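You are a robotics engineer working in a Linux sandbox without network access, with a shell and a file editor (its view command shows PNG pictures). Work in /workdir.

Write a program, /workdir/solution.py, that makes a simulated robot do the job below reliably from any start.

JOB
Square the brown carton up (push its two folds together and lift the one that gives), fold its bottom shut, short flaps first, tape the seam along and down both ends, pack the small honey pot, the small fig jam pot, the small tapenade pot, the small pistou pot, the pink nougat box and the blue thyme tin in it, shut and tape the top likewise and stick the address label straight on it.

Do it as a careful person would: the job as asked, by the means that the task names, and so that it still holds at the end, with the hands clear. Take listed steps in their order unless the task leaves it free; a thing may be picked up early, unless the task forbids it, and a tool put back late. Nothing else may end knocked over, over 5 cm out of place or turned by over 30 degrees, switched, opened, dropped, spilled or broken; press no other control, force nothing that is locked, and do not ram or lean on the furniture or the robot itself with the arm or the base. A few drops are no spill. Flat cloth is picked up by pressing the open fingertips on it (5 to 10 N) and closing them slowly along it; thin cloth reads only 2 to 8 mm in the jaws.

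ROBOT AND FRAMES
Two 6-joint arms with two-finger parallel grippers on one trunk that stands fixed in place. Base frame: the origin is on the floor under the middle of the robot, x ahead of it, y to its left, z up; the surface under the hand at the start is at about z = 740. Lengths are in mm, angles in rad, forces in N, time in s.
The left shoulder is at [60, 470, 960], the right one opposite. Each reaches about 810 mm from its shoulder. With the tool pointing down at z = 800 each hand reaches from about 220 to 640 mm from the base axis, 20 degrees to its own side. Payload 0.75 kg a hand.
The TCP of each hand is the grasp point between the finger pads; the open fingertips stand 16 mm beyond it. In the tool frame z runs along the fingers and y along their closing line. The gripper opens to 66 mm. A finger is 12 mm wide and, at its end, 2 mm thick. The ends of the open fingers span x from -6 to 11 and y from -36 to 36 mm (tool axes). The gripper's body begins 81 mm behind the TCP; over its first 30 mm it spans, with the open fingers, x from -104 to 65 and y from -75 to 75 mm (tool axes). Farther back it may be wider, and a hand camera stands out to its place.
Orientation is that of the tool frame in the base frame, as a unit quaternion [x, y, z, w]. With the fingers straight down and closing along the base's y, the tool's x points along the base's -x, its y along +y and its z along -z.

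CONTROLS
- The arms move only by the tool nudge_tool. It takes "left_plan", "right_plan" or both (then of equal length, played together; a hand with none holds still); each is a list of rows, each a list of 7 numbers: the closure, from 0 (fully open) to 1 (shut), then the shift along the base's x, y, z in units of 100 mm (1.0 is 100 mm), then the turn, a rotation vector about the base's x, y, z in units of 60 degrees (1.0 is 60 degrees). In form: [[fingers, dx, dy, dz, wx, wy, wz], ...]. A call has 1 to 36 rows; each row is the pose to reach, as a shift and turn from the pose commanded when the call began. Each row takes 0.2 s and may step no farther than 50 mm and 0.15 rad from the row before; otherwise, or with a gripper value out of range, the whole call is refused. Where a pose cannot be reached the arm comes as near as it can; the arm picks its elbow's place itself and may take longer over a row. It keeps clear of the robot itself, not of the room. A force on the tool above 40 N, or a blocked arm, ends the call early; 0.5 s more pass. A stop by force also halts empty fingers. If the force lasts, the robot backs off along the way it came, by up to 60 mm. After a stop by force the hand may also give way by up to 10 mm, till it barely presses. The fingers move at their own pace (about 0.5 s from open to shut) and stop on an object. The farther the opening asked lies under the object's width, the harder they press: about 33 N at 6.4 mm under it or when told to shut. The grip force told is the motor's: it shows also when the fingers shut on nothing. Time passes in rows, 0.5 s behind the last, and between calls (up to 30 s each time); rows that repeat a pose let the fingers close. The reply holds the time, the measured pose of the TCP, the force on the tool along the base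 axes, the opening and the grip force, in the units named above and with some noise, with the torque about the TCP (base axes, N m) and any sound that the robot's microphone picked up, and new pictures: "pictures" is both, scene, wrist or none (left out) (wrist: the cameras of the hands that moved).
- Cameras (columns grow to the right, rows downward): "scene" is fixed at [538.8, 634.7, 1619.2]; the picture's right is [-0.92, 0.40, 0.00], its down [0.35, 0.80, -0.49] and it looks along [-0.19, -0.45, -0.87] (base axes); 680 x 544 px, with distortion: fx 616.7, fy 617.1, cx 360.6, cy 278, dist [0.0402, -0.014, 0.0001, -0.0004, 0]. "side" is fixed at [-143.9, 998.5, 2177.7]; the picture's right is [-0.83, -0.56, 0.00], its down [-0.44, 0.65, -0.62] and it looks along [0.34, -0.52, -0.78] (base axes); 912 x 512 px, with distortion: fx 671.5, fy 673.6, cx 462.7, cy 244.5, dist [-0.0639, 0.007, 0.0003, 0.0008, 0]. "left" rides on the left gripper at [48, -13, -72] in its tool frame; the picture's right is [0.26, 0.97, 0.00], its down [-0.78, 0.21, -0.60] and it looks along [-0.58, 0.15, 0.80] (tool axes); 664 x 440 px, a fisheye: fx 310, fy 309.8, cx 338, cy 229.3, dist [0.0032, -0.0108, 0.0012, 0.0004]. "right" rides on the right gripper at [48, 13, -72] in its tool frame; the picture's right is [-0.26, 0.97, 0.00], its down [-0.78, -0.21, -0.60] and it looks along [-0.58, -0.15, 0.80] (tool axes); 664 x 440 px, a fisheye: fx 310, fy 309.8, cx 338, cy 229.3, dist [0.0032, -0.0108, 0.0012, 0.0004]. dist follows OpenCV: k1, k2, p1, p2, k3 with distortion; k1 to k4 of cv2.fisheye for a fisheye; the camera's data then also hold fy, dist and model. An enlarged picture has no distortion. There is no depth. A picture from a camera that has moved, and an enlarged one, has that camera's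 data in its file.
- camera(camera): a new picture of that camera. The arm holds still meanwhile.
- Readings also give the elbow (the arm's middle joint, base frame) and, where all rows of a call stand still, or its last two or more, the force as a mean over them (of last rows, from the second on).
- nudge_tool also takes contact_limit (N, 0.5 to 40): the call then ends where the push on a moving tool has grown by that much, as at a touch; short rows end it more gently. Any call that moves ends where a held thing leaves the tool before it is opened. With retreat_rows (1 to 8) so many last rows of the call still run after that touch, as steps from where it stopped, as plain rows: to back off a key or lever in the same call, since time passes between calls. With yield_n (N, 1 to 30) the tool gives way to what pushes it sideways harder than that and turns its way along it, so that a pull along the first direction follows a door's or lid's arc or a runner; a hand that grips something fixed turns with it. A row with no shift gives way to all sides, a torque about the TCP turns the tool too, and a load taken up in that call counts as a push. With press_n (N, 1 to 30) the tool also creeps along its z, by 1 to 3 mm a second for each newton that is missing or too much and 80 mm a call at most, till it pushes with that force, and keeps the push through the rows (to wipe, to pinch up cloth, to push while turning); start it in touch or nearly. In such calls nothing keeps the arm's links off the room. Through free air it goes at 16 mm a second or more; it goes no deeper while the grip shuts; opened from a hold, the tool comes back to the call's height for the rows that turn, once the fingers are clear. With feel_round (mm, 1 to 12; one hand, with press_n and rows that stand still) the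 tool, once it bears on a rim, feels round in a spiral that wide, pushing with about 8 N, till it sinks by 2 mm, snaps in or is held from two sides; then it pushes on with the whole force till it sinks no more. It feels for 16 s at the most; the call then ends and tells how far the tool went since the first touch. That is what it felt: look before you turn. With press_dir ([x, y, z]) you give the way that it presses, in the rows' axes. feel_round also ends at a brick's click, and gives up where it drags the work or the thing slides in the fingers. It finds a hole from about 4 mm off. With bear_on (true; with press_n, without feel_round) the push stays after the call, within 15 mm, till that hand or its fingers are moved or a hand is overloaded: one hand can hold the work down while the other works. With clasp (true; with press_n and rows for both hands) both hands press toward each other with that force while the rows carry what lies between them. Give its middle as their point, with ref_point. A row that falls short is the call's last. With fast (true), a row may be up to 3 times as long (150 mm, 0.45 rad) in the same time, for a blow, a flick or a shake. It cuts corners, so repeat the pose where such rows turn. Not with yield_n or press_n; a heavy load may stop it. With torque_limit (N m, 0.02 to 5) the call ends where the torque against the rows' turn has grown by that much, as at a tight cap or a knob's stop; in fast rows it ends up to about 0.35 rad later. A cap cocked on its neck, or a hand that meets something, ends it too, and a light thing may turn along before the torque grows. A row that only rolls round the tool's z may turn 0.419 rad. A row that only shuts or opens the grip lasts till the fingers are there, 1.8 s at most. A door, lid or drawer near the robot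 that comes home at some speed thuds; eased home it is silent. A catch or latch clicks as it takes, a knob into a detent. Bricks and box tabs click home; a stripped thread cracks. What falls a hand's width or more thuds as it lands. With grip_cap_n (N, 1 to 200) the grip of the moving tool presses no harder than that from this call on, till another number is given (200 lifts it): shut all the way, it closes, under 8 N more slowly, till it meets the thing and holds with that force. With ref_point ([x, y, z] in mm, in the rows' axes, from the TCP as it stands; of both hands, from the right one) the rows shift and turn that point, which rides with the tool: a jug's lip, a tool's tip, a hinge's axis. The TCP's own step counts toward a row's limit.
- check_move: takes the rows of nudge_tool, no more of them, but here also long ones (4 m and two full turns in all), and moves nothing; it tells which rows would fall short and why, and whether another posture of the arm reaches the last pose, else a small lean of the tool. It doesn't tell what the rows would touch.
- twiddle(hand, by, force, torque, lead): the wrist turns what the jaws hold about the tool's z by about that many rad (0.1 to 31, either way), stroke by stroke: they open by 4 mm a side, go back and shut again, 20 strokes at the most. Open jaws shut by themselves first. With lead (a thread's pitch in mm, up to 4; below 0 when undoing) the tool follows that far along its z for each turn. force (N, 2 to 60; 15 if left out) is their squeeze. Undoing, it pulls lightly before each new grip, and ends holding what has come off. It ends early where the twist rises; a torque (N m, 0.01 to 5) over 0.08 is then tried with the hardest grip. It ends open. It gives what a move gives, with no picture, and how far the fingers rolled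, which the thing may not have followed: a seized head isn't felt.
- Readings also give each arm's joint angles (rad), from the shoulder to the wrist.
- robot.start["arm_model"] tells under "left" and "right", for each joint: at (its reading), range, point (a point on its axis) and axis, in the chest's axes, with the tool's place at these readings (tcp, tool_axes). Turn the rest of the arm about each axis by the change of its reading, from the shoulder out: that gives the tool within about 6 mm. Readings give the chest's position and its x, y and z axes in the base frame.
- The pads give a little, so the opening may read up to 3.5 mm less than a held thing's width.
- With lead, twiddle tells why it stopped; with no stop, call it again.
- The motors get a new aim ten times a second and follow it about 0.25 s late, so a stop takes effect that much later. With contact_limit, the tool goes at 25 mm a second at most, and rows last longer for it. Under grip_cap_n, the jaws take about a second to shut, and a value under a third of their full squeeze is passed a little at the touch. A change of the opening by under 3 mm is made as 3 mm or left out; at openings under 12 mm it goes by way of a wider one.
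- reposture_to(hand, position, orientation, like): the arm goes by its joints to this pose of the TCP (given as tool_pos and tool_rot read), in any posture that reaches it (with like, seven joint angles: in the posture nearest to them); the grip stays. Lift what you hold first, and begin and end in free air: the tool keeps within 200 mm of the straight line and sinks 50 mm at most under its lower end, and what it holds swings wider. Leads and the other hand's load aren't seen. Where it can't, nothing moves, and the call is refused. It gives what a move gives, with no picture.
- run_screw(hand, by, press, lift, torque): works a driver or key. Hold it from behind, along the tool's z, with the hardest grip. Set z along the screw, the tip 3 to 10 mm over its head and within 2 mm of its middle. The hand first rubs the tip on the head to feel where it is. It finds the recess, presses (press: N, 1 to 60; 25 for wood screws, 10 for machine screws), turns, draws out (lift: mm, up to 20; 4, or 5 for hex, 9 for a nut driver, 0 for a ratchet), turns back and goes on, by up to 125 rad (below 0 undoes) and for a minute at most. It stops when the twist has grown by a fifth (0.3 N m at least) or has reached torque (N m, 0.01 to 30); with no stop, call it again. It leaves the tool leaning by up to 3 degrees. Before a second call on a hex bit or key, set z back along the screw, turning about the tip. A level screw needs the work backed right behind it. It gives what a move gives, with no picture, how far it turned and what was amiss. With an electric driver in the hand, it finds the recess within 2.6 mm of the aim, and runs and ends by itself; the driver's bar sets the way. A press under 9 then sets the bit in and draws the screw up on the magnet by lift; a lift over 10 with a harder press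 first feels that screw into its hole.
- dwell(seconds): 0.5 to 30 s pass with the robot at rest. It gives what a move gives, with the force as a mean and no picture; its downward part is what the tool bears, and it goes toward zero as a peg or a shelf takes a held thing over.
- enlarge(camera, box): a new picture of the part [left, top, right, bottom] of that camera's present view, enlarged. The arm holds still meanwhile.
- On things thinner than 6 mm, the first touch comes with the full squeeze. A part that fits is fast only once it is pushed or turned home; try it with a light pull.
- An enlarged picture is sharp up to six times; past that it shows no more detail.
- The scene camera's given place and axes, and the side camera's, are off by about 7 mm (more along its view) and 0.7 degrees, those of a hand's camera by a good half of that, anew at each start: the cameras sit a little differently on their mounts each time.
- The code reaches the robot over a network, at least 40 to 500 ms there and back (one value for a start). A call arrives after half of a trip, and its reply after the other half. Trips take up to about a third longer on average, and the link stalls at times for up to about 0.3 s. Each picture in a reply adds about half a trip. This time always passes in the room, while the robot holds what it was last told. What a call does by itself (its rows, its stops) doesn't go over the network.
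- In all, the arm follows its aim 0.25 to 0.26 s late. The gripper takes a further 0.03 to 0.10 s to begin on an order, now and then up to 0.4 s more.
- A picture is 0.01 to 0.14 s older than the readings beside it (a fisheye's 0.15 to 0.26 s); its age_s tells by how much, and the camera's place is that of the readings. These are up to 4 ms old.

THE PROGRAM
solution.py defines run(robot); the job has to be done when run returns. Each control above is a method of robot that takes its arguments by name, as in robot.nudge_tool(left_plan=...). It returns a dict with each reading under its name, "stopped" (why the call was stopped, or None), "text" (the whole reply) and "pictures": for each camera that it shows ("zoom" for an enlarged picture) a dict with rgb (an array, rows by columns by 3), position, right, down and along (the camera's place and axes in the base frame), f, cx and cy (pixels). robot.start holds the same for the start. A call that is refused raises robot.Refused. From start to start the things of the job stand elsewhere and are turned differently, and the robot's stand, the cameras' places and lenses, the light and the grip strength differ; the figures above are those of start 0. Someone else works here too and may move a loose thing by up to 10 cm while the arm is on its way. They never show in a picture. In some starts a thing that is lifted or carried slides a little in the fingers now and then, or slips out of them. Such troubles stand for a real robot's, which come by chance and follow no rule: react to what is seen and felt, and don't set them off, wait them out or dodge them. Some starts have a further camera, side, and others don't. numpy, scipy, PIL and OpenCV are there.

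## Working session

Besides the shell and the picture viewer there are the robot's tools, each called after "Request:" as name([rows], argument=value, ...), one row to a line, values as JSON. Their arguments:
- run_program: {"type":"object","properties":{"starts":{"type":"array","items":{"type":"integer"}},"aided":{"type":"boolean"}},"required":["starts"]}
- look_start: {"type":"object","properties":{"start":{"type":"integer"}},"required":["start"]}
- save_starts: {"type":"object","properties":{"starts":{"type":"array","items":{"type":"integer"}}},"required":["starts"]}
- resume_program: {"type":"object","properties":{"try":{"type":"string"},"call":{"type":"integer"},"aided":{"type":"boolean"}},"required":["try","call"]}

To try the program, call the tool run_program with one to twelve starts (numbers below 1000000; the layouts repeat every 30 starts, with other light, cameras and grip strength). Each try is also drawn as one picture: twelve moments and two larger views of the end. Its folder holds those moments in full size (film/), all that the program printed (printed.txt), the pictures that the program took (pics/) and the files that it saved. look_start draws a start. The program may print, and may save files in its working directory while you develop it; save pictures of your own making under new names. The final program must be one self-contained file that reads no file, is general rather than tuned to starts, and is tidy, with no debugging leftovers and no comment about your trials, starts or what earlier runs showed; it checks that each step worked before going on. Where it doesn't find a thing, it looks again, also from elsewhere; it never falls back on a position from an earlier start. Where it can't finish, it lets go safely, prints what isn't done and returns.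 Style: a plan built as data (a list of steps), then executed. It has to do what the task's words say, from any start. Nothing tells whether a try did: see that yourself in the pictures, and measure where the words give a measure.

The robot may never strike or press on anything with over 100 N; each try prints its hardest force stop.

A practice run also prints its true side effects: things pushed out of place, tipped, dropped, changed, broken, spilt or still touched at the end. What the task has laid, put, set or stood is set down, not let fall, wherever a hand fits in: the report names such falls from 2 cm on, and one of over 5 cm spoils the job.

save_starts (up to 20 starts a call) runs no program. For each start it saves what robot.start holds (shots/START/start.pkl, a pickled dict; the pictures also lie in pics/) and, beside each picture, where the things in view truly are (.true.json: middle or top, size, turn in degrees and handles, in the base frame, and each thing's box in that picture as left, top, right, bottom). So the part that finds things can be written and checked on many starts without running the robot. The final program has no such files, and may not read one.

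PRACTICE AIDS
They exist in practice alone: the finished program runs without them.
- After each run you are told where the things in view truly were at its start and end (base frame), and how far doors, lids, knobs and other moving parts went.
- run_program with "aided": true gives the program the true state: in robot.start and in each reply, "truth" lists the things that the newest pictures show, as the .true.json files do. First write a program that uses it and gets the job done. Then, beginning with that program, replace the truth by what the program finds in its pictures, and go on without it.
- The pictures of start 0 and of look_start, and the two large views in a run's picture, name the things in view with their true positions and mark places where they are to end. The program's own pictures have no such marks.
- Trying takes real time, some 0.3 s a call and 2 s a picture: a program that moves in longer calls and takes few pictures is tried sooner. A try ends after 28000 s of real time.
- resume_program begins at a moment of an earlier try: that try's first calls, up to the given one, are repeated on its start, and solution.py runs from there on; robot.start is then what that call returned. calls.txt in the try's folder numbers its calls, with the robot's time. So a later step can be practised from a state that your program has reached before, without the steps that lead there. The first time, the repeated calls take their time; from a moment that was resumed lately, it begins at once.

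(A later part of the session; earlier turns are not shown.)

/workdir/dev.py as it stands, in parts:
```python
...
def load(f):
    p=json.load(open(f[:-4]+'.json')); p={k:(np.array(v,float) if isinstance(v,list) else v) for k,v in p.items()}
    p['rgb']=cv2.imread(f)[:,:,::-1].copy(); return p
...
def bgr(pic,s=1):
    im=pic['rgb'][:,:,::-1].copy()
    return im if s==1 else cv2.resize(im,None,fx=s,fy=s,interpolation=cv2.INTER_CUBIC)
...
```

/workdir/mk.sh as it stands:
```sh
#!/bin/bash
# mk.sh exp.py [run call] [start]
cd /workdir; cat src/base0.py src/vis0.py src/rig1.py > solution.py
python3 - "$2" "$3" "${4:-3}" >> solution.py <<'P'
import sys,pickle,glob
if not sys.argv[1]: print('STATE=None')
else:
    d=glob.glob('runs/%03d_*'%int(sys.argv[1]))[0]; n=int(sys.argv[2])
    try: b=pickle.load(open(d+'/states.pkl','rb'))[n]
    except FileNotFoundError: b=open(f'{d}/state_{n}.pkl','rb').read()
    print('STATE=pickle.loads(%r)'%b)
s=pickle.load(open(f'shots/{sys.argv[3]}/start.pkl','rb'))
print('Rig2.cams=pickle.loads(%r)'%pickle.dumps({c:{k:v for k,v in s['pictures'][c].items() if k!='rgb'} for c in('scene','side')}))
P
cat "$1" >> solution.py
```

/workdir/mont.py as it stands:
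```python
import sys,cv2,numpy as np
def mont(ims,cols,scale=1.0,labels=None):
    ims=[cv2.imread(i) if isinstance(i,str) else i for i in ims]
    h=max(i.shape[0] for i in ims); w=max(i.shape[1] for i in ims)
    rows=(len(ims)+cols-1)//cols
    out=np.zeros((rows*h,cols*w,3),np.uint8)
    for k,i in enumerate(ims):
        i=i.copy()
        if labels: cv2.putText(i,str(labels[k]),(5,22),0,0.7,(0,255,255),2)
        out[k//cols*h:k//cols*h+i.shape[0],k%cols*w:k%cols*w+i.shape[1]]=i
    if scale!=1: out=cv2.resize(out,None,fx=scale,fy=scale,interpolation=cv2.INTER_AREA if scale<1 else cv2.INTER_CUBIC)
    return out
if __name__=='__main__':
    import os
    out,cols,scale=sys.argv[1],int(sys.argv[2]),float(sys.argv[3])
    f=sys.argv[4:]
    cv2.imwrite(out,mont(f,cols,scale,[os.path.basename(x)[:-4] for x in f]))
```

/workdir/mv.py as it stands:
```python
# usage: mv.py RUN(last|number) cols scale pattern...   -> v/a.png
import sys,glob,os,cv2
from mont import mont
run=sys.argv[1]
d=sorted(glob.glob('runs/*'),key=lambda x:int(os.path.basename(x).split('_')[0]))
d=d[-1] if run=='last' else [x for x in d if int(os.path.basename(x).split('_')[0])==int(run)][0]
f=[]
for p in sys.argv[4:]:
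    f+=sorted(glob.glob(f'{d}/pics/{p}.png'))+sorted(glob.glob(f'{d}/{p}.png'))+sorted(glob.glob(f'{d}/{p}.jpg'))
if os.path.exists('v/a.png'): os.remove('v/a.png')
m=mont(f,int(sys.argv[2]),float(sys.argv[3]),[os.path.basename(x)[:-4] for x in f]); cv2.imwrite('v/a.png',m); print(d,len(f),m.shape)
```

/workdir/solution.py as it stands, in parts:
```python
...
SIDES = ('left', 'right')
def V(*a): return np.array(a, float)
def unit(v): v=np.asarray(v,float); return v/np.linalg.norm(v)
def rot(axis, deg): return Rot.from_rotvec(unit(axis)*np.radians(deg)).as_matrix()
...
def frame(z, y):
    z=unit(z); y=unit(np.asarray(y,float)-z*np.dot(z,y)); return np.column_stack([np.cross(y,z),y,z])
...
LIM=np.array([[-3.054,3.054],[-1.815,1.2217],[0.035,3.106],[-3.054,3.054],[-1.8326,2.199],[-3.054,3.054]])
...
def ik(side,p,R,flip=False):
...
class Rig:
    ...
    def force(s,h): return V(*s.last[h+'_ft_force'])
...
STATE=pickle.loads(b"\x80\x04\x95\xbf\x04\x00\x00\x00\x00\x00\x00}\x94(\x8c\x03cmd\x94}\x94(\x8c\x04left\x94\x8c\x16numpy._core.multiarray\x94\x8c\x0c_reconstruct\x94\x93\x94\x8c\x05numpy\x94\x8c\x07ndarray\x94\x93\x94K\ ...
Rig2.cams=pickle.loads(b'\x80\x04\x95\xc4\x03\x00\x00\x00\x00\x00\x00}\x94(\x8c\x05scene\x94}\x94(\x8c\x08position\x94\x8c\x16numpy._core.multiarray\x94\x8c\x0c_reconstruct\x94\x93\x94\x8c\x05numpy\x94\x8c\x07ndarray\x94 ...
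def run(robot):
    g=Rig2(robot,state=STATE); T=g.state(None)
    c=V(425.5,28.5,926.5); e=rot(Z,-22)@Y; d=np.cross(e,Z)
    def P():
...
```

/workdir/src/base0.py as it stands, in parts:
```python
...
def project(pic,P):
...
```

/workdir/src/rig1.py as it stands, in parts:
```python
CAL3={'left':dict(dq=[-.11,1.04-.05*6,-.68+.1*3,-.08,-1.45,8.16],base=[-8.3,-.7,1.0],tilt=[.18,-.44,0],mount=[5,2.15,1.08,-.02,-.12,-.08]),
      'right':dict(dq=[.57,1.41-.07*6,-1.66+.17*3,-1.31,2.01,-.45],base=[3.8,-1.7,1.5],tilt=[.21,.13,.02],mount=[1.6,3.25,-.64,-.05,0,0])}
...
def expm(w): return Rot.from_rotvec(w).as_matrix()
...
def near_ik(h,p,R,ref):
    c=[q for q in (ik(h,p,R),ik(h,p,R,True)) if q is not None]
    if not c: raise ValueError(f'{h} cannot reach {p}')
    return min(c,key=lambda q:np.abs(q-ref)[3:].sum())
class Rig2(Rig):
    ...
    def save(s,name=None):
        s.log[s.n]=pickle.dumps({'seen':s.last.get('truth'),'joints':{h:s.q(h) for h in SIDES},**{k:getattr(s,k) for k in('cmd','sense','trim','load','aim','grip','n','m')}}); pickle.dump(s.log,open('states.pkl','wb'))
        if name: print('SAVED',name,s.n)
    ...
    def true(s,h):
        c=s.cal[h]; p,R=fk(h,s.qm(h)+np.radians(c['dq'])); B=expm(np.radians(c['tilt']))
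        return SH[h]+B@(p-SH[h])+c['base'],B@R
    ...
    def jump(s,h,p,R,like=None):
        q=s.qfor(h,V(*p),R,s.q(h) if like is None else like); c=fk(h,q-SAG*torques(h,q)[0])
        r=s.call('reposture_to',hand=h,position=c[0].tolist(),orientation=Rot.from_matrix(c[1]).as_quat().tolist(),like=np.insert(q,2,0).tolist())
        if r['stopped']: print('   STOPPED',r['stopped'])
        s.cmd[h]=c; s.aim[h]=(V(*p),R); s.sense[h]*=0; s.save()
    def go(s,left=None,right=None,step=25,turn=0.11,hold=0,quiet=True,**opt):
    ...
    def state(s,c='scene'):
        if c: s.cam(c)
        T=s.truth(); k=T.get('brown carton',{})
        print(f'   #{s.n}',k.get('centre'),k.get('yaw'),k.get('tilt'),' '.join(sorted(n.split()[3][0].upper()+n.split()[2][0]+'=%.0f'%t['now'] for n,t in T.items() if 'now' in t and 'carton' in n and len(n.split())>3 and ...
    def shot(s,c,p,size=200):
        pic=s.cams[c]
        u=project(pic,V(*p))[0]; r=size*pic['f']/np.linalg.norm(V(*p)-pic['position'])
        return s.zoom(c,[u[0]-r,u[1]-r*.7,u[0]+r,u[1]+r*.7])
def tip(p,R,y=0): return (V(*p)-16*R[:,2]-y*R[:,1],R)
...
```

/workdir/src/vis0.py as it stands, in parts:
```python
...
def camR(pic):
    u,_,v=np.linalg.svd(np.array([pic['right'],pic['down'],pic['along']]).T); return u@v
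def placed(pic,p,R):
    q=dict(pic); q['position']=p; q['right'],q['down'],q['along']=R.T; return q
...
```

Request:
resume_program(try="runs/034_start3", call=83, aided=true)

```text
start 3: the program ran to its end; ended at 201 s after 23 calls; force stops 0; side effects: pc carton left bottom is still touched; pc carton back bottom is still touched; picture: runs/036_start3/film.png
truly, at the start (base frame, mm): brown carton middle [440.0, 125.0, 742.0], turned -90.0 degrees; small honey pot middle [395.0, 328.0, 769.0], turned -179.0 degrees; brown carton inside top [400.0, 125.0, 838.0], turned -90.0 degrees; small fig jam pot middle [307.0, 326.0, 769.0], turned -179.0 degrees; small tapenade pot middle [393.0, 410.0, 769.0], turned -179.0 degrees; small pistou pot middle [305.0, 408.0, 769.0], turned -179.0 degrees; pink nougat box middle [392.0, 492.0, 762.0], turned -179.0 degrees; blue thyme tin middle [304.0, 490.0, 765.0], turned -179.0 degrees; address label middle [492.0, -265.0, 815.0], turned -90.0 degrees; brown carton back bottom flap middle [346.0, -65.0, 752.0], turned to 0.0 degrees (shut 90.0, open 0.0); brown carton back wall middle [440.0, -65.0, 752.0], turned to 178.0 degrees (shut 90.0, open 0.0); brown carton left bottom flap middle [350.0, 135.0, 749.0], turned to 0.0 degrees (shut 90.0, open 0.0); brown carton front bottom flap middle [346.0, 125.0, 742.0], turned to 0.0 degrees (shut 90.0, open 0.0); brown carton left wall middle [440.0, 135.0, 749.0], turned to 2.0 degrees (shut 90.0, open 0.0); preserves board middle [349.0, 409.0, 744.0], turned -179.0 degrees; brown carton back top flap middle [534.0, -65.0, 752.0], turned to 0.0 degrees (shut 90.0, open 0.0)
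truly, at the end (base frame, mm): brown carton middle [302.0, 130.0, 882.0], turned -136.0 degrees; small honey pot middle [395.0, 328.0, 769.0], turned -179.0 degrees; brown carton inside top [369.0, 61.0, 921.0], turned -136.0 degrees; small fig jam pot middle [307.0, 326.0, 769.0], turned -179.0 degrees; small tapenade pot middle [393.0, 410.0, 769.0], turned -179.0 degrees; small pistou pot middle [305.0, 408.0, 769.0], turned -179.0 degrees; pink nougat box middle [392.0, 492.0, 762.0], turned -179.0 degrees; blue thyme tin middle [304.0, 490.0, 765.0], turned -179.0 degrees; address label middle [492.0, -265.0, 815.0], turned -90.0 degrees; brown carton back bottom flap middle [435.0, -8.0, 975.0], turned to 1.4 degrees (shut 90.0, open 0.0); brown carton left bottom flap middle [412.0, 101.0, 919.0], turned to 95.1 degrees (shut 90.0, open 0.0); brown carton left wall middle [446.0, 134.0, 881.0], turned to 90.0 degrees (shut 90.0, open 0.0); brown carton back wall middle [436.0, -9.0, 882.0], turned to 90.0 degrees (shut 90.0, open 0.0); brown carton right bottom flap middle [324.0, 17.0, 943.0], turned to 66.7 degrees (shut 90.0, open 0.0); brown carton left top flap middle [446.0, 134.0, 792.0], turned to -0.0 degrees (shut 90.0, open 0.0); brown carton front bottom flap middle [301.0, 131.0, 975.0], turned to -1.4 degrees (shut 90.0, open 0.0)
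truly, parts that move: brown carton back bottom flap turns from 90 (shut) to 0 (open) degrees: 0 at the start, -0.9 to 6.2 on the way, 1.4 at the end; brown carton back wall turns from 90 (shut) to 0 (open) degrees: 178 at the start, 88.1 to 178 on the way, 90 at the end; brown carton left bottom flap turns from 90 (shut) to 0 (open) degrees: 0 at the start, 0 to 95.1 on the way, 95.1 at the end; brown carton front bottom flap turns from 90 (shut) to 0 (open) degrees: 0 at the start, -1.8 to 0 on the way, -1.4 at the end; brown carton left wall turns from 90 (shut) to 0 (open) degrees: 2 at the start, 2 to 91.9 on the way, 90 at the end; brown carton back top flap turns from 90 (shut) to 0 (open) degrees: 0 at the start, 0 to 0.3 on the way, 0.3 at the end; brown carton right bottom flap turns from 90 (shut) to 0 (open) degrees: 66.8 at the start, 66.7 to 90.1 on the way, 66.7 at the end; brown carton right wall turns from 90 (shut) to 0 (open) degrees: 90.2 at the start, 89.5 to 91.9 on the way, 89.5 at the end
[17.4  8.6  1.4]   #88 [334.0, 61.0, 881.0] -111.0 90 Bf=-2 Bl=91 Br=90 Wb=90 Wl=90 Wr=90
   [-1.4 -1.2  6.9] [ 10.4 -13.    4.8] [ 7.8 -5.9  0.5] [16.8  7.1  2. ]   #89 [332.0, 63.0, 881.0] -112.0 90 Bb=6 Bf=-2 Bl=91 Br=90 Wb=89 Wl=91 Wr=91
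   [-2.6 -1.6  6.8] [  8.4 -12.    4.6] [ 7.2 -5.3 -0.2] [14.7  5.9  1.3]   #90 [321.0, 73.0, 881.0] -120.0 90 Bb=6 Bf=-1 Bl=91 Br=90 Wb=88 Wl=92 Wr=92
   [-2.7 -1.5  6.9] [  8. -11.   4.] [ 8.6 -7.4 -0.1] [14.7  5.   1.5]   #91 [314.0, 84.0, 881.0] -125.0 90 Bb=6 Bf=-1 Bl=91 Br=90 Wb=88 Wl=92 Wr=92
   [-2.8 -1.3  7.1] [ 4.2 -6.2  3. ] [ 8.7 -6.3  0.2] [13.5  6.   0.8]   #92 [308.0, 99.0, 881.0] -131.0 90 Bb=5 Bf=-1 Bl=90 Br=90 Wb=88 Wl=92 Wr=92
   [-2.8 -1.1  7.2] [ 4.4 -6.4  2.5] [ 8.7 -5.9  0.4] [13.2  5.3 -0.3]   #93 [304.0, 110.0, 881.0] -135.0 90 Bb=4 Bf=-1 Bl=90 Br=90 Wb=88 Wl=92 Wr=92
   #94 [304.0, 111.0, 881.0] -135.0 90 Bb=4 Bf=-1 Bl=90 Br=90 Wb=88 Wl=92 Wr=92
   [ 1.3 -0.3 -1.7] [-0.5  0.  -5.1] [1.  0.5 0.8] [10.9  5.9 -0.5]   #95 [304.0, 127.0, 881.0] -135.0 90 Bb=2 Bf=-1 Bl=67 Br=67 Wb=89 Wr=91
-0.8253356149096783
   [0.5 0.3 0.5] [ 2.5 -0.8  4.2] [0.3 0.8 0.9] [ 8.9  4.8 -1.1]   #96 [303.0, 129.0, 881.0] -135.0 89 Bb=2 Bf=-2 Bl=66 Br=67 Wb=90 Wl=90 Wr=90
   #97 [302.0, 129.0, 881.0] -135.0 89 Bb=1 Bf=-2 Bl=66 Br=67 Wb=90 Wl=90 Wr=90
   [-1.7  0.2 -1.3] [-9.7  6.9 -2.5] [-0.1  0.9  1.2] [ 7.3  4.1 -1.5]   #98 [303.0, 128.0, 881.0] -135.0 90 Bb=1 Bf=-2 Bl=66 Br=67 Wb=90 Wl=90 Wr=90
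   [-0.9  0.1 -0.2] [-10.2   5.8  -3.1] [-0.4  0.9  1.2] [ 6.9  4.7 -0.6]   #99 [303.0, 128.0, 881.0] -135.0 90 Bb=1 Bf=-2 Bl=66 Br=67 Wb=90 Wl=90 Wr=90
   [-1.8 -0.2 -0.4] [-11.8   7.1  -1.5] [-0.5  1.   1.3] [ 6.   3.6 -1.6]   #100 [303.0, 128.0, 881.0] -135.0 90 Bb=1 Bf=-2 Bl=66 Br=67 Wb=90 Wl=90 Wr=90
   [-0.9  0.3  0.5] [-10.5   7.4  -1.7] [-0.7  1.   1.5] [ 6.4  4.1 -0.9]   #101 [303.0, 128.0, 881.0] -135.0 90 Bb=1 Bf=-2 Bl=68 Br=67 Wb=90 Wl=90 Wr=90
   [-0.4  0.3  0.4] [-10.2   6.1  -0.2] [ 1.4 -1.3  0.4] [2.1 1.1 2.9]   #102 [302.0, 129.0, 881.0] -136.0 90 Bb=1 Bf=-1 Bl=68 Br=67 Wb=90 Wl=90
   [-0.5 -1.5  3.2] [ 1.9 -1.6  5. ] [ 1.  -1.1 -0.1] [1.5 0.3 2.3]   #103 [302.0, 130.0, 881.0] -136.0 90 Bb=1 Bl=90 Br=67 Wb=90 Wl=90 Wr=90
   #104 [302.0, 130.0, 881.0] -136.0 90 Bb=1 Bl=90 Br=67 Wb=90 Wl=90 Wr=90
   [ 0.4 -1.8  3.9] [ 4.5 -3.4  5.6] [-0.  -0.2 -0.4] [ 1.  -0.1 -4.9]   #105 [302.0, 130.0, 882.0] -136.0 90 Bb=1 Bf=-1 Bl=95 Br=67 Wb=90 Wl=90
   #106 [302.0, 130.0, 882.0] -136.0 90 Bb=1 Bf=-1 Bl=95 Br=67 Wb=90 Wl=90
```

```bash
cd /workdir
cat >> src/rig1.py <<'E'
def branch(h,poses):
    best=None
    for f in (False,True):
        q=ik(h,*poses[0][:2],f); Q=[q]
        for w in poses[1:]: Q.append(near_ik(h,*w[:2],Q[-1]))
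        Q=np.array(Q); m=min((Q-LIM[:,0])[:,3:].min(),(LIM[:,1]-Q)[:,3:].min(),abs(Q[:,4]).min(),2-abs(np.diff(Q,axis=0)).max() if len(Q)>1 else 9)
        if best is None or m>best[0]: best=m,q,Q
    print('DRY branch',h,'margin %.2f'%best[0],np.degrees(best[2][[0,-1]]).round().tolist()); return best[1]
E
cat > exp/e16.py <<'E'
def run(robot):
    g=Rig2(robot,state=STATE); T=g.state(None)
    c=V(425,27,926.5); e=rot(Z,-21.3)@Y; d=np.cross(e,Z)
    def P():
        print('  ',*[f'{g.true(h)[0]-g.aim[h][0]} {g.force(h)}' for h in SIDES],end=''); g.state(None)
    def F(k,a,s,off): a=np.radians(a); return c+k*d*(95-s*np.sin(a)+off*np.cos(a))+Z*(s*np.cos(a)+off*np.sin(a))
    RL=frame(-Z,e); RT=rot(d,-25)@RL
    R0=frame(np.sin(1.3)*e-np.cos(1.3)*Z,d); print('DRY',R0[:,0])
    def Rp(a,back=0,grip=1): R=rot(e,-a)@R0; return (*tip(F(1,a,70,0)-66*e-back*R[:,2],R),grip)
    g.go(right=(g.aim['right'][0]+V(10,-70,50),None))
    g.jump('right',*Rp(0,90)[:2],branch('right',[Rp(a) for a in(0,40,75)]))
    g.go(right=[Rp(0,60,.5),Rp(0,0,.5)]); g.go(right=Rp(0),hold=2); g.state(); P()
    for a in (15,30,55,78): g.go(right=Rp(a),step=8); P()
    g.state()
    g.go(right=Rp(45),step=8); P()
    g.go(left=[tip(c-30*d+10*e+40*Z,rot(d,-10)@RL),tip(c-35*d+70*e+125*Z,RT)]); P()
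    z=unit(-.65*Z-.6*e+.45*d); RR=frame(z,np.cross(z,-d)); print('DRY',RR[:,0]@d)
    Lt=lambda a,off=3,s=70: (*tip(F(-1,a,s,off)+45*e,RR),1)
    g.go(left=[(*tip(F(-1,0,140,30)+90*e,RR),1),Lt(0,14)]); P()
    for a in (15,30,50,70,92): g.go(left=Lt(a),step=8); P()
    g.state()
    g.go(left=[Lt(a) for a in(70,50,30)]+[Lt(30,30,130)]); P()
    g.go(right=Rp(40,0,.6),hold=2); g.go(right=Rp(40,70,.6)); g.state()
E
./mk.sh exp/e16.py 36 88; python3 dry.py; sed -n 84,90p runs/036_start3/calls.txt
```

```text
dry ok, 33 s
DRY [0.1 0.2 1. ]
DRY branch right margin 0.07 [[30.0, 20.0, 103.0, 108.0, 39.0, 55.0], [47.0, 25.0, 121.0, 171.0, 52.0, -70.0]]
DRY -0.8913003105883127
84 163.9 s nudge_tool
85 167.8 s nudge_tool
86 169.8 s nudge_tool
87 172.1 s nudge_tool
88 172.5 s camera
89 174.2 s nudge_tool
90 175.7 s nudge_tool
```

Request:
resume_program(try="runs/036_start3", call=88, aided=true)

```text
start 3: the program ran to its end; ended at 211 s after 23 calls; force stops 0; side effects: none; picture: runs/037_start3/film.png
truly, at the start (base frame, mm): brown carton middle [440.0, 125.0, 742.0], turned -90.0 degrees; small honey pot middle [395.0, 328.0, 769.0], turned -179.0 degrees; brown carton inside top [400.0, 125.0, 838.0], turned -90.0 degrees; small fig jam pot middle [307.0, 326.0, 769.0], turned -179.0 degrees; small tapenade pot middle [393.0, 410.0, 769.0], turned -179.0 degrees; small pistou pot middle [305.0, 408.0, 769.0], turned -179.0 degrees; pink nougat box middle [392.0, 492.0, 762.0], turned -179.0 degrees; blue thyme tin middle [304.0, 490.0, 765.0], turned -179.0 degrees; address label middle [492.0, -265.0, 815.0], turned -90.0 degrees; brown carton back bottom flap middle [346.0, -65.0, 752.0], turned to 0.0 degrees (shut 90.0, open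 0.0); brown carton back wall middle [440.0, -65.0, 752.0], turned to 178.0 degrees (shut 90.0, open 0.0); brown carton left bottom flap middle [350.0, 135.0, 749.0], turned to 0.0 degrees (shut 90.0, open 0.0); brown carton front bottom flap middle [346.0, 125.0, 742.0], turned to 0.0 degrees (shut 90.0, open 0.0); brown carton left wall middle [440.0, 135.0, 749.0], turned to 2.0 degrees (shut 90.0, open 0.0); preserves board middle [349.0, 409.0, 744.0], turned -179.0 degrees; brown carton back top flap middle [534.0, -65.0, 752.0], turned to 0.0 degrees (shut 90.0, open 0.0)
truly, at the end (base frame, mm): brown carton middle [364.0, 68.0, 881.0], turned -124.0 degrees; small honey pot middle [395.0, 328.0, 769.0], turned -179.0 degrees; brown carton inside top [444.0, 14.0, 921.0], turned -124.0 degrees; small fig jam pot middle [307.0, 326.0, 769.0], turned -179.0 degrees; small tapenade pot middle [393.0, 410.0, 769.0], turned -179.0 degrees; small pistou pot middle [305.0, 408.0, 769.0], turned -179.0 degrees; pink nougat box middle [392.0, 492.0, 762.0], turned -179.0 degrees; blue thyme tin middle [304.0, 490.0, 765.0], turned -179.0 degrees; address label middle [492.0, -265.0, 815.0], turned -90.0 degrees; brown carton front bottom flap middle [364.0, 67.0, 975.0], turned to 1.1 degrees (shut 90.0, open 0.0); brown carton right bottom flap middle [411.0, -35.0, 926.0], turned to 86.6 degrees (shut 90.0, open 0.0); brown carton right wall middle [384.0, -75.0, 881.0], turned to 89.9 degrees (shut 90.0, open 0.0); brown carton back bottom flap middle [500.0, -24.0, 965.0], turned to 37.4 degrees (shut 90.0, open 0.0); brown carton left bottom flap middle [477.0, 62.0, 926.0], turned to 86.4 degrees (shut 90.0, open 0.0); brown carton back wall middle [524.0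, -40.0, 881.0], turned to 90.1 degrees (shut 90.0, open 0.0); brown carton right top flap middle [384.0, -75.0, 792.0], turned to 0.1 degrees (shut 90.0, open 0.0)
truly, parts that move: brown carton back bottom flap turns from 90 (shut) to 0 (open) degrees: 0 at the start, -0.9 to 75.6 on the way, 37.4 at the end; brown carton back wall turns from 90 (shut) to 0 (open) degrees: 178 at the start, 89.4 to 178 on the way, 90.1 at the end; brown carton left bottom flap turns from 90 (shut) to 0 (open) degrees: 0 at the start, 0 to 90.7 on the way, 86.4 at the end; brown carton front bottom flap turns from 90 (shut) to 0 (open) degrees: 0 at the start, -1.5 to 10.1 on the way, 1.1 at the end; brown carton left wall turns from 90 (shut) to 0 (open) degrees: 2 at the start, 2 to 90.6 on the way, 90.3 at the end; brown carton back top flap turns from 90 (shut) to 0 (open) degrees: 0 at the start, 0 to 0 on the way, 0 at the end; brown carton right bottom flap turns from 90 (shut) to 0 (open) degrees: 66.8 at the start, 66.8 to 90.1 on the way, 86.6 at the end; brown carton right wall turns from 90 (shut) to 0 (open) degrees: 90.2 at the start, 89.9 to 90.6 on the way, 89.9 at the end
, 20.0, 103.0, 108.0, 39.0, 55.0], [47.0, 25.0, 121.0, 171.0, 52.0, -70.0]]
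   #93 [334.0, 62.0, 882.0] -111.0 90 Bf=-2 Bl=90 Br=90 Wb=90 Wl=90 Wr=90
   [-1.2 -1.2  7.1] [ 7.7 -9.7  2.7] [ 0.5  0.3 -0.3] [-4.6 -1.3  0.2]   #93 [334.0, 62.0, 882.0] -111.0 90 Bf=-2 Bl=90 Br=90 Wb=90 Wl=90 Wr=90
   [-1.3 -1.1  7.2] [ 6.8 -8.2  3.2] [ 2.8 -0.6  0.5] [ 8.8  3.7 -0.2]   #94 [334.0, 62.0, 881.0] -111.0 90 Bb=13 Bf=-2 Bl=90 Br=90 Wb=90 Wl=90 Wr=90
   [-1.4 -1.   7.3] [ 5.9 -8.2  3.2] [ 2.6 -0.5  1.7] [7.6 3.1 0.3]   #95 [333.0, 62.0, 881.0] -112.0 90 Bb=27 Bf=-2 Bl=90 Br=90 Wb=89 Wl=91 Wr=91
   [-1.4 -0.9  7.5] [ 4.9 -7.4  2.4] [ 0.6 -0.   2.1] [1.8 0.7 5.6]   #96 [333.0, 62.0, 881.0] -112.0 90 Bb=53 Bf=-2 Bl=90 Br=90 Wb=90 Wl=90 Wr=90
   [-1.2 -0.6  7.6] [ 4.8 -7.8  1.3] [-0.1  0.9  2.9] [0.4 0.  5.2]   #97 [334.0, 62.0, 881.0] -112.0 90 Bb=76 Bf=-2 Bl=90 Br=89 Wb=90 Wl=90 Wr=90
   #98 [334.0, 62.0, 881.0] -112.0 90 Bb=76 Bf=-2 Bl=90 Br=89 Wb=90 Wl=90 Wr=90
   [-1.3 -0.6  7.8] [ 5.2 -5.9  2. ] [-0.2  0.2  0.5] [-1.4 -0.5 -1. ]   #99 [333.0, 62.0, 881.0] -111.0 90 Bb=45 Bf=-2 Bl=90 Br=89 Wb=90 Wl=90 Wr=90
   [ 0.7  0.8 -0.3] [ 1.7 -1.3 -2.3] [0.2 0.1 1. ] [-0.1  0.7 -0.5]   #100 [334.0, 62.0, 881.0] -111.0 90 Bb=44 Bf=-2 Bl=88 Br=87 Wb=90 Wl=90 Wr=90
DRY -0.8913003105883127
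   [-2.4  0.7  1. ] [ 1.8 -0.3  3.9] [0.5 0.1 1.7] [0.3 1.2 0.2]   #101 [334.0, 62.0, 881.0] -111.0 90 Bb=44 Bf=-2 Bl=88 Br=87 Wb=90 Wl=90 Wr=90
   [-3.9 -0.8 -1.4] [-8.9  4.1 -1.1] [ 7.9 -6.3  1.7] [ 2.6 -0.3 -0.3]   #102 [346.0, 60.0, 882.0] -113.0 90 Bb=44 Bf=5 Bl=88 Br=87 Wb=90 Wl=90 Wr=90
   [-7.5 -2.5 -2.5] [-10.    5.8   0.3] [11.7 -9.9  2.1] [ 2.7 -0.1 -0.3]   #103 [357.0, 60.0, 882.0] -117.0 90 Bb=45 Bf=8 Bl=88 Br=87 Wb=90 Wl=90 Wr=90
   [-6.3 -2.5 -3. ] [-12.    6.6   0.7] [ 16.9 -14.9   2.5] [ 4.2 -2.4 -0.1]   #104 [378.0, 64.0, 883.0] -123.0 90 Bb=46 Bf=10 Bl=88 Br=87 Wb=90 Wl=90 Wr=90
   [-9.2 -1.8 -3.2] [-13.1   8.9   2.1] [ 23.5 -21.    3. ] [ 7.  -3.2  0.4]   #105 [391.0, 61.0, 884.0] -126.0 90 Bb=46 Bf=10 Bl=88 Br=87 Wb=90 Wl=90 Wr=90
   [-8.6 -2.6 -3.6] [-3.9  2.4  2.9] [ 28.3 -25.8   3.7] [ 6.5 -3.2 -0.4]   #106 [400.0, 57.0, 885.0] -128.0 90 Bb=47 Bf=1 Bl=88 Br=87 Wb=90 Wl=90 Wr=90
   #107 [400.0, 57.0, 885.0] -128.0 90 Bb=47 Bf=1 Bl=88 Br=87 Wb=90 Wl=90 Wr=90
   [ 0.7  0.7 -2.4] [ 1.  -0.6 -5.1] [ 8.9 -6.4  8.2] [ 0.2  0.  -0.7]   #108 [368.0, 70.0, 887.0] -123.0 90 Bb=46 Bf=1 Bl=87 Br=87 Wb=90 Wr=90
   #111 [364.0, 68.0, 881.0] -124.0 90 Bb=37 Bf=1 Bl=86 Br=87 Wb=90 Wr=90
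```

```bash
cd /workdir
cat > exp/e17.py <<'E'
def run(robot):
    g=Rig2(robot,state=STATE); T=g.state(None)
    c=V(425,27,926.5); e=rot(Z,-21.3)@Y; d=np.cross(e,Z)
    def P():
        print('  ',*[f'{g.true(h)[0]-g.aim[h][0]} {g.force(h)}' for h in SIDES],end=''); g.state(None)
    def F(k,a,s,off): a=np.radians(a); return c+k*d*(95-s*np.sin(a)+off*np.cos(a))+Z*(s*np.cos(a)+off*np.sin(a))
    R0=frame(np.sin(1.3)*e-np.cos(1.3)*Z,d)
    def Rp(k,a,back=0,grip=1): R=rot(e,-a*k)@R0; return (*tip(F(k,a,70,0)-66*e-back*R[:,2],R),grip)
    g.go(right=Rp(1,40,0,.6),hold=2); g.go(right=Rp(1,40,70,.6)); P()
    g.go(right=[Rp(-1,0,75,.5),Rp(-1,0,0,.5)]); g.go(right=Rp(-1,0),hold=2); P()
    g.go(right=[Rp(-1,a) for a in(15,30,45,60,78)],step=8); P()
    R2=frame(-np.cos(.7)*Z-np.sin(.7)*e,-d)
    L=lambda dd,z,ee=45: (*tip(c+dd*d+ee*e+z*Z,R2),0)
    g.go(left=[L(16,125,70),L(16,80)]); g.state()
    g.go(left=L(16,40),step=8); P()
    g.go(left=L(5,9),step=8); P()
    g.go(right=Rp(-1,78,0,.85),hold=2); g.go(right=Rp(-1,78,70,.85)); P()
    for z in (-2,-8,-14): g.go(left=L(0,z),step=5,hold=1); P()
    g.state(); g.shot('scene',c,150); g.save()
E
./mk.sh exp/e17.py 37 100; python3 dry.py
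```

```text
dry ok, 25 s
```

Request:
resume_program(try="runs/037_start3", call=100, aided=true)

```text
start 3: the program ran to its end; ended at 222 s after 16 calls; force stops 0; side effects: pc carton back bottom is still touched; pc carton front bottom is still touched; picture: runs/038_start3/film.png
truly, at the start (base frame, mm): brown carton middle [440.0, 125.0, 742.0], turned -90.0 degrees; small honey pot middle [395.0, 328.0, 769.0], turned -179.0 degrees; brown carton inside top [400.0, 125.0, 838.0], turned -90.0 degrees; small fig jam pot middle [307.0, 326.0, 769.0], turned -179.0 degrees; small tapenade pot middle [393.0, 410.0, 769.0], turned -179.0 degrees; small pistou pot middle [305.0, 408.0, 769.0], turned -179.0 degrees; pink nougat box middle [392.0, 492.0, 762.0], turned -179.0 degrees; blue thyme tin middle [304.0, 490.0, 765.0], turned -179.0 degrees; address label middle [492.0, -265.0, 815.0], turned -90.0 degrees; brown carton back bottom flap middle [346.0, -65.0, 752.0], turned to 0.0 degrees (shut 90.0, open 0.0); brown carton back wall middle [440.0, -65.0, 752.0], turned to 178.0 degrees (shut 90.0, open 0.0); brown carton left bottom flap middle [350.0, 135.0, 749.0], turned to 0.0 degrees (shut 90.0, open 0.0); brown carton front bottom flap middle [346.0, 125.0, 742.0], turned to 0.0 degrees (shut 90.0, open 0.0); brown carton left wall middle [440.0, 135.0, 749.0], turned to 2.0 degrees (shut 90.0, open 0.0); preserves board middle [349.0, 409.0, 744.0], turned -179.0 degrees; brown carton back top flap middle [534.0, -65.0, 752.0], turned to 0.0 degrees (shut 90.0, open 0.0)
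truly, at the end (base frame, mm): brown carton middle [341.0, 61.0, 881.0], turned -111.0 degrees; small honey pot middle [395.0, 328.0, 769.0], turned -179.0 degrees; brown carton inside top [431.0, 25.0, 921.0], turned -111.0 degrees; small fig jam pot middle [307.0, 326.0, 769.0], turned -179.0 degrees; small tapenade pot middle [393.0, 410.0, 769.0], turned -179.0 degrees; small pistou pot middle [305.0, 408.0, 769.0], turned -179.0 degrees; pink nougat box middle [392.0, 492.0, 762.0], turned -179.0 degrees; blue thyme tin middle [304.0, 490.0, 765.0], turned -179.0 degrees; address label middle [492.0, -265.0, 815.0], turned -90.0 degrees; brown carton left bottom flap middle [453.0, 80.0, 923.0], turned to 90.0 degrees (shut 90.0, open 0.0); brown carton front bottom flap middle [386.0, 43.0, 927.0], turned to 90.2 degrees (shut 90.0, open 0.0); brown carton back bottom flap middle [477.0, 8.0, 928.0], turned to 88.7 degrees (shut 90.0, open 0.0); brown carton right wall middle [393.0, -74.0, 881.0], turned to 90.2 degrees (shut 90.0, open 0.0); brown carton left wall middle [471.0, 125.0, 881.0], turned to 90.2 degrees (shut 90.0, open 0.0); brown carton right bottom flap middle [410.0, -29.0, 923.0], turned to 90.0 degrees (shut 90.0, open 0.0); brown carton back wall middle [522.0, -9.0, 881.0], turned to 89.8 degrees (shut 90.0, open 0.0)
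truly, parts that move: brown carton back bottom flap turns from 90 (shut) to 0 (open) degrees: 0 at the start, 0 to 88.7 on the way, 88.7 at the end; brown carton back wall turns from 90 (shut) to 0 (open) degrees: 178 at the start, 89.4 to 178 on the way, 89.8 at the end; brown carton left bottom flap turns from 90 (shut) to 0 (open) degrees: 0 at the start, 0 to 90.7 on the way, 90 at the end; brown carton front bottom flap turns from 90 (shut) to 0 (open) degrees: 0 at the start, -1.5 to 90.2 on the way, 90.2 at the end; brown carton left wall turns from 90 (shut) to 0 (open) degrees: 2 at the start, 2 to 90.6 on the way, 90.2 at the end; brown carton back top flap turns from 90 (shut) to 0 (open) degrees: 0 at the start, 0 to 0 on the way, 0 at the end; brown carton right bottom flap turns from 90 (shut) to 0 (open) degrees: 90.1 at the start, 86.1 to 90.1 on the way, 90 at the end; brown carton right wall turns from 90 (shut) to 0 (open) degrees: 90.2 at the start, 89.6 to 90.6 on the way, 90.2 at the end
   #100 [334.0, 62.0, 881.0] -111.0 90 Bb=44 Bf=-2 Bl=88 Br=87 Wb=90 Wl=90 Wr=90
   [ 0.4 -0.1  2.4] [ 5.  -3.7 -0.8] [ 1.6  0.7 -0.4] [ 5.3  5.3 -1.7]   #102 [334.0, 62.0, 881.0] -111.0 90 Bb=37 Bf=-1 Bl=87 Br=86 Wb=90 Wl=90 Wr=90
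   [0.5 0.1 3.7] [ 3.8 -3.6  0. ] [-1.8 -0.2 -1.2] [-4.7 -6.6  1.3]   #104 [337.0, 62.0, 881.0] -111.0 90 Bb=37 Bl=87 Br=86 Wl=90 Wr=90
   [0.6 0.2 4.5] [ 4.9 -3.6  0.6] [-1.2  1.8  2.5] [-6.3 -4.3  5.6]   #105 [341.0, 63.0, 882.0] -111.0 90 Bb=35 Bf=76 Bl=89 Br=89 Wb=90 Wr=90
   #107 [344.0, 62.0, 883.0] -112.0 90 Bb=40 Bf=76 Bl=89 Br=89 Wb=90 Wl=90 Wr=90
   [ 0.5 -0.2  3.3] [ 4.1 -1.2  5.1] [1.6 0.5 2.9] [-4.  -3.5  5.2]   #108 [344.0, 63.0, 883.0] -112.0 90 Bb=55 Bf=76 Bl=89 Br=89 Wb=90 Wl=90 Wr=90
   [ 2.7 -0.3 11.1] [11.  -7.5  4.7] [1.  1.2 2.4] [-2.7 -2.1  3.2]   #109 [344.0, 63.0, 882.0] -112.0 90 Bb=74 Bf=76 Bl=89 Br=89 Wb=90 Wl=90 Wr=90
   [ 2.4 -0.3 12.6] [ 9.8 -3.7  4.2] [-0.3 -0.2 -0.1] [ 4.9  4.6 -5. ]   #111 [343.0, 60.0, 881.0] -111.0 90 Bb=73 Bf=74 Bl=89 Br=89 Wb=90 Wl=90 Wr=90
   [ 4.1 -1.1 19.2] [ 9.7 -3.7  8.1] [-1.1 -0.4 -0.2] [ 4.4  3.1 -3.6]   #112 [341.0, 61.0, 881.0] -111.0 90 Bb=77 Bf=78 Bl=89 Br=89 Wb=90 Wl=90 Wr=90
   [ 3.8 -1.3 13.2] [ 3.2 -0.9  9.9] [-1.2 -0.5 -0.1] [ 4.2  4.  -4.4]   #113 [341.0, 61.0, 881.0] -111.0 90 Bb=87 Bf=88 Bl=90 Br=90 Wb=90 Wl=90 Wr=90
   [ 4.  -1.6 17.3] [ 2.9  1.  13.9] [-1.3 -0.6 -0.1] [ 4.   1.9 -3.2]   #114 [341.0, 61.0, 881.0] -111.0 90 Bb=89 Bf=90 Bl=90 Br=90 Wb=90 Wl=90 Wr=90
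   #115 [341.0, 61.0, 881.0] -111.0 90 Bb=89 Bf=90 Bl=90 Br=90 Wb=90 Wl=90 Wr=90
```

```bash
cd /workdir && ls runs/038_start3/pics; python3 mv.py 38 2 1 '14[1-9]_scene' '1[5-9]*_scene' '1[4-9]*zoom'
```

```text
149_scene.json
149_scene.png
158_scene.json
158_scene.png
159_zoom.json
159_zoom.png
runs/038_start3 3 (1090, 1360, 3)
```

View /workdir/v/a.png

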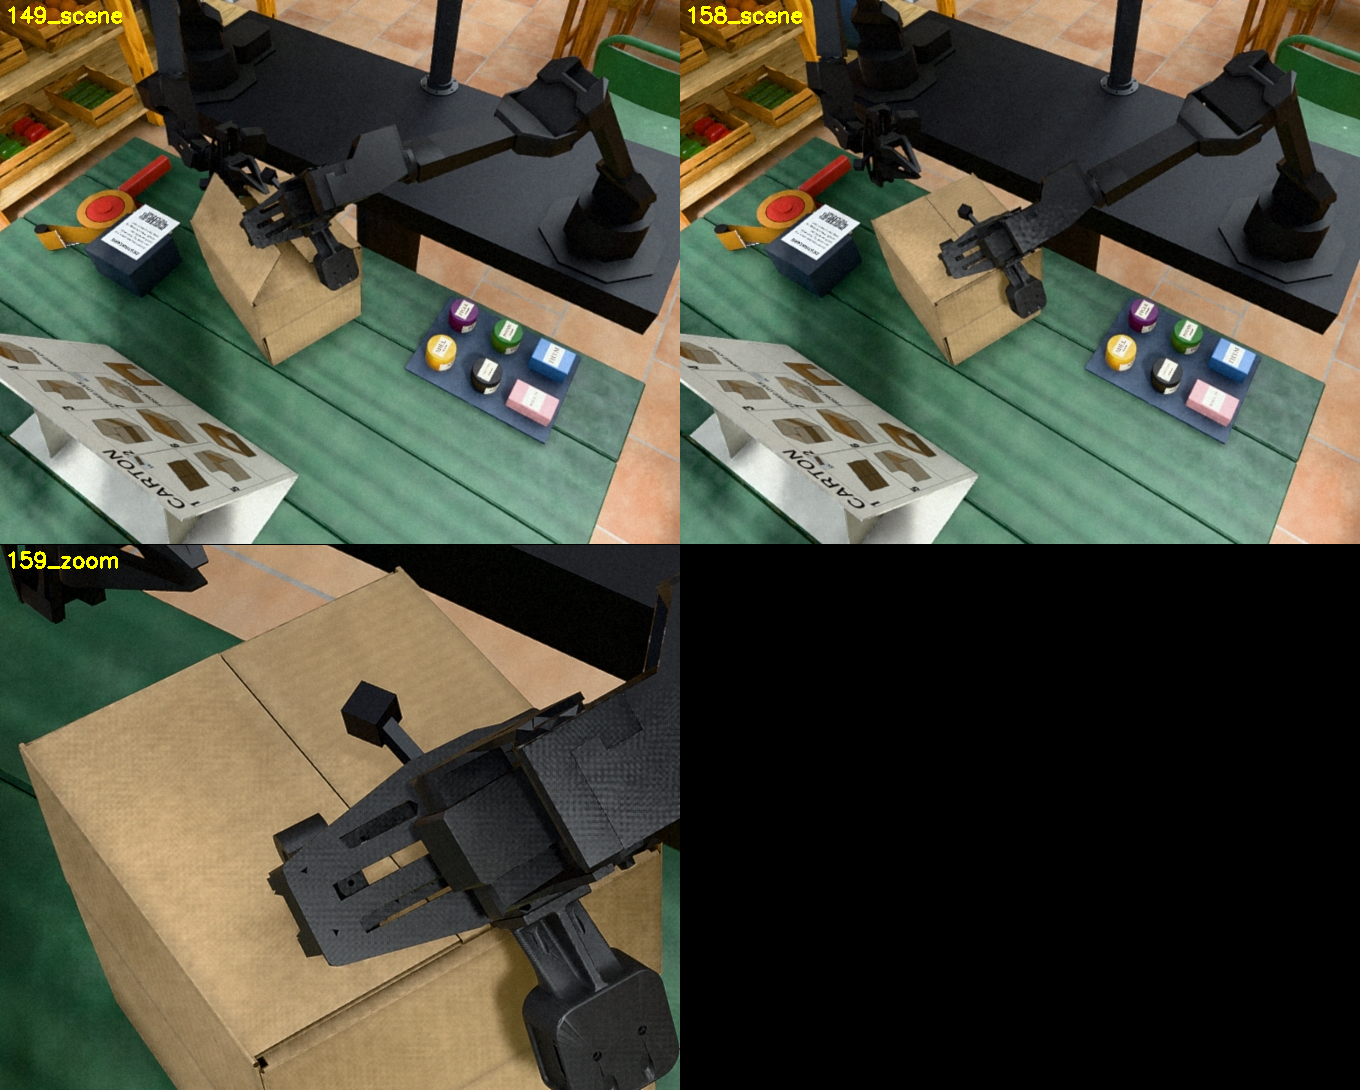

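```bash
cd /workdir
cat dev.py; cat src/vis0.py; cat runs/030_start3/pics/059_zoom.json
```

```text
exec(open('/workdir/src/base0.py').read())
import glob,os
from mont import mont
def rundir(n):
    d=sorted(glob.glob('/workdir/runs/*'),key=lambda x:int(os.path.basename(x).split('_')[0]))
    return d[-1] if n=='last' else [x for x in d if int(os.path.basename(x).split('_')[0])==int(n)][0]
def load(f):
    p=json.load(open(f[:-4]+'.json')); p={k:(np.array(v,float) if isinstance(v,list) else v) for k,v in p.items()}
    p['rgb']=cv2.imread(f)[:,:,::-1].copy(); return p
def draw(img,pic,segs,col=(0,0,255),s=1):
    for a,b in segs:
        P=np.linspace(a,b,12)
        if ((P-pic['position'])@pic['along']).min()<5: continue
        cv2.polylines(img,[np.round(((project(pic,P)+.5)*s-.5)*16).astype(np.int32)],False,col,1,cv2.LINE_AA,4)
def bgr(pic,s=1):
    im=pic['rgb'][:,:,::-1].copy()
    return im if s==1 else cv2.resize(im,None,fx=s,fy=s,interpolation=cv2.INTER_CUBIC)
def loop(P): return [(np.array(P[i],float),np.array(P[(i+1)%len(P)],float)) for i in range(len(P))]
def rect(c,sx,sy,yaw,z):
    R=rot(Z,yaw); return loop([V(c[0],c[1],z)+R@V(a*sx/2,b*sy/2,0) for a,b in((1,1),(1,-1),(-1,-1),(-1,1))])
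def show(ims,cols,scale=1,labels=None,name='a'): cv2.imwrite(f'/workdir/v/{name}.png',mont(ims,cols,scale,labels))
if os.path.exists('/workdir/v/a.png'): os.remove('/workdir/v/a.png')
def plot(series,w=260,h=200,xl=None,yl=None,title=''):
    im=np.full((h,w,3),255,np.uint8); xs=np.concatenate([np.ravel(s[0]) for s in series]); ys=np.concatenate([np.ravel(s[1]) for s in series])
    xl=xl or (xs.min(),xs.max()+1e-9); yl=yl or (ys.min(),ys.max()+1e-9)
    f=lambda x,y:(int(5+(x-xl[0])/(xl[1]-xl[0])*(w-10)),int(h-5-(y-yl[0])/(yl[1]-yl[0])*(h-10)))
    cv2.line(im,f(0,yl[0]),f(0,yl[1]),(200,)*3); cv2.line(im,f(xl[0],0),f(xl[1],0),(200,)*3)
    for (x,y),c in zip(series,[(255,0,0),(0,0,255),(0,160,0),(0,0,0),(200,0,200),(0,160,200)]):
        for a,b in zip(np.ravel(x),np.ravel(y)): cv2.circle(im,f(a,b),2,c,-1)
    cv2.putText(im,f'{title} y {yl[0]:.2f}..{yl[1]:.2f}',(5,12),0,.4,(0,0,0)); cv2.rectangle(im,(0,0),(w-1,h-1),(0,0,0)); return im
from scipy.optimize import least_squares
from scipy.ndimage import map_coordinates
def rays(pic,uv):
    uv=np.atleast_2d(uv); x=(uv[:,0]-pic['cx'])/pic['f']; y=(uv[:,1]-pic['cy'])/pic.get('fy',pic['f']); k=pic.get('dist')
    if pic.get('model')=='fisheye':
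        r=np.maximum(np.hypot(x,y),1e-9); t=r.copy()
        for _ in range(6): t2=t*t; t=r/(1+t2*(k[0]+t2*(k[1]+t2*(k[2]+t2*k[3]))))
        d=np.column_stack([x/r*np.sin(t),y/r*np.sin(t),np.cos(t)])
    else:
        if k is not None:
            x0,y0=x,y
            for _ in range(6):
                r2=x*x+y*y; m=1+r2*(k[0]+r2*(k[1]+r2*k[4])); x,y=(x0-2*k[2]*x*y-k[3]*(r2+2*x*x))/m,(y0-k[2]*(r2+2*y*y)-2*k[3]*x*y)/m
        d=np.column_stack([x,y,np.ones_like(x)]); d/=np.linalg.norm(d,axis=1)[:,None]
    return d@np.array([pic['right'],pic['down'],pic['along']])
def camR(pic):
    u,_,v=np.linalg.svd(np.array([pic['right'],pic['down'],pic['along']]).T); return u@v
def placed(pic,p,R):
    q=dict(pic); q['position']=p; q['right'],q['down'],q['along']=R.T; return q
def shifted(pic,d):
    return placed(pic,V(*pic['position'])+d[:3],Rot.from_rotvec(np.radians(d[3:6])).as_matrix()@camR(pic))
def on_plane(pic,uv,z):
    d=rays(pic,uv); o=V(*pic['position']); return o+d*((z-o[2])/d[:,2])[:,None]
def cast(o,D,boxes):
    """boxes: (c,R,half). returns distance, face id"""
    best=np.full(len(D),np.inf); face=np.full(len(D),-1)
    for i,(c,R,h) in enumerate(boxes):
        ol=(o-c)@R; dl=D@R; dl=np.where(np.abs(dl)<1e-9,1e-9,dl)
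        a=(-h-ol)/dl; b=(h-ol)/dl; lo=np.minimum(a,b); t0=lo.max(1); t1=np.maximum(a,b).min(1)
        hit=(t0<t1)&(t0>0)&(t0<best); best[hit]=t0[hit]; face[hit]=(3*i+lo.argmax(1))[hit]
    return best,face
def box_samples(boxes,step=12,margin=4):
    I,P,T=[],[],[]
    for i,(c,R,h) in enumerate(boxes):
        for a in range(3):
            if h[a]<margin+2: continue
            s=np.linspace(-h[a]+margin,h[a]-margin,max(2,int(2*h[a]/step)))
            b,d=(a+1)%3,(a+2)%3
            for sb in(-1,1):
                for sd in(-1,1):
                    p=np.zeros((len(s),3)); p[:,a]=s/h[a]; p[:,b]=sb; p[:,d]=sd
                    P.append(p); T.append(np.tile(np.eye(3)[a],(len(s),1))); I+=[i]*len(s)
    return np.array(I),np.vstack(P),np.vstack(T)
def world(boxes,I,P):
    C=np.array([b[0] for b in boxes]); R=np.array([b[1] for b in boxes]); H=np.array([b[2] for b in boxes])
    return C[I]+np.einsum('nij,nj->ni',R[I],P*H[I])
def outline(pic,boxes,step=12):
    I,P,T=box_samples(boxes,step); W=world(boxes,I,P); Tw=np.einsum('nij,nj->ni',np.array([b[1] for b in boxes])[I],T)
    o=V(*pic['position']); d=W-o; dist=np.linalg.norm(d,axis=1); d/=dist[:,None]
    n=np.cross(d,Tw); n/=np.linalg.norm(n,axis=1)[:,None]+1e-9
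    e=(0.15/dist)[:,None]; ta,fa=cast(o,d+n*e,boxes); tb,fb=cast(o,d-n*e,boxes)
    far=(3.0/pic['f']); fa2=cast(o,d+n*far,boxes)[1]; fb2=cast(o,d-n*far,boxes)[1]
    sg=np.where((fa<0)&(fa2<0)&(fb>=0),1,np.where((fb<0)&(fb2<0)&(fa>=0),-1,0))
    ok=(sg!=0)&(d@V(*pic['along'])>0.3)
    I,P,W,n,Tw=I[ok],P[ok],W[ok],n[ok]*sg[ok,None],Tw[ok]
    uv=project(pic,W); t=project(pic,W+Tw)-uv; t/=np.linalg.norm(t,axis=1)[:,None]; N=t[:,::-1]*[1,-1]
    N*=np.sign(((project(pic,W+n)-uv)*N).sum(1))[:,None]
    return I,P,uv,N
def profile(img,uv,N,L):
    s=np.arange(-L,L+1.); x=uv[:,0,None]+N[:,0,None]*s; y=uv[:,1,None]+N[:,1,None]*s
    return cv2.remap(img,x.astype(np.float32),y.astype(np.float32),cv2.INTER_LINEAR,borderMode=cv2.BORDER_CONSTANT,borderValue=0)
{"position": [427.8, -386.8, 992.6], "right": [0.2824, 0.9589, 0.0281], "down": [0.7482, -0.2385, 0.6191], "along": [0.6003, -0.1537, -0.7848], "f": 575.2, "cx": 326.0, "cy": 574.7, "age_s": 0.227}
```

```bash
cd /workdir && cat > t3.py <<'E'
exec(open('dev.py').read()); exec(open('src/vis0.py').read()); exec(open('src/rig1.py').read())
st=pickle.load(open('runs/030_start3/states.pkl','rb')); S=pickle.loads(st[39]); print(S['aim']['right'][0])
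p0=load('runs/030_start3/pics/058_right.png'); pz=load('runs/030_start3/pics/059_zoom.png')
# true camera pose: aim pose + mount
pt,Rt=S['aim']['right']; m=CAL3['right']['mount']
Rc=np.array([[-0.26,0.97,0],[-0.78,-0.21,-0.60],[-0.58,-0.15,0.80]]).T; u,_,v=np.linalg.svd(Rc); Rc=u@v
Rw=Rt@expm(np.radians(m[3:]))@Rc; pw=pt+Rt@(V(48,13,-72)+m[:3]); D=Rw@camR(p0).T
pz2=placed(pz,pw,D@camR(pz)); ims=[]
for z in (793,742):
    xs,ys=np.meshgrid(np.arange(370,610,1/3),np.arange(-320,-470,-1/3)); P=np.stack([xs,ys,0*xs+z],-1).reshape(-1,3)
    uv=project(pz2,P).astype(np.float32).reshape(*xs.shape,2); im=cv2.remap(bgr(pz),uv[...,0],uv[...,1],cv2.INTER_LINEAR)
    for x in range(380,610,20): cv2.line(im,((x-370)*3,0),((x-370)*3,450),(255,255,255),1); cv2.putText(im,str(x),((x-370)*3+2,10),0,.35,(0,255,255))
    for y in range(-320,-470,-20): cv2.line(im,(0,(-320-y)*3),(720,(-320-y)*3),(255,255,255),1); cv2.putText(im,str(y),(0,(-320-y)*3-2),0,.35,(0,255,255))
    ims.append(im)
cv2.imwrite('v/a.png',np.hstack(ims))
E
python3 t3.py
```

```text
[ 480. -400.  920.]
```

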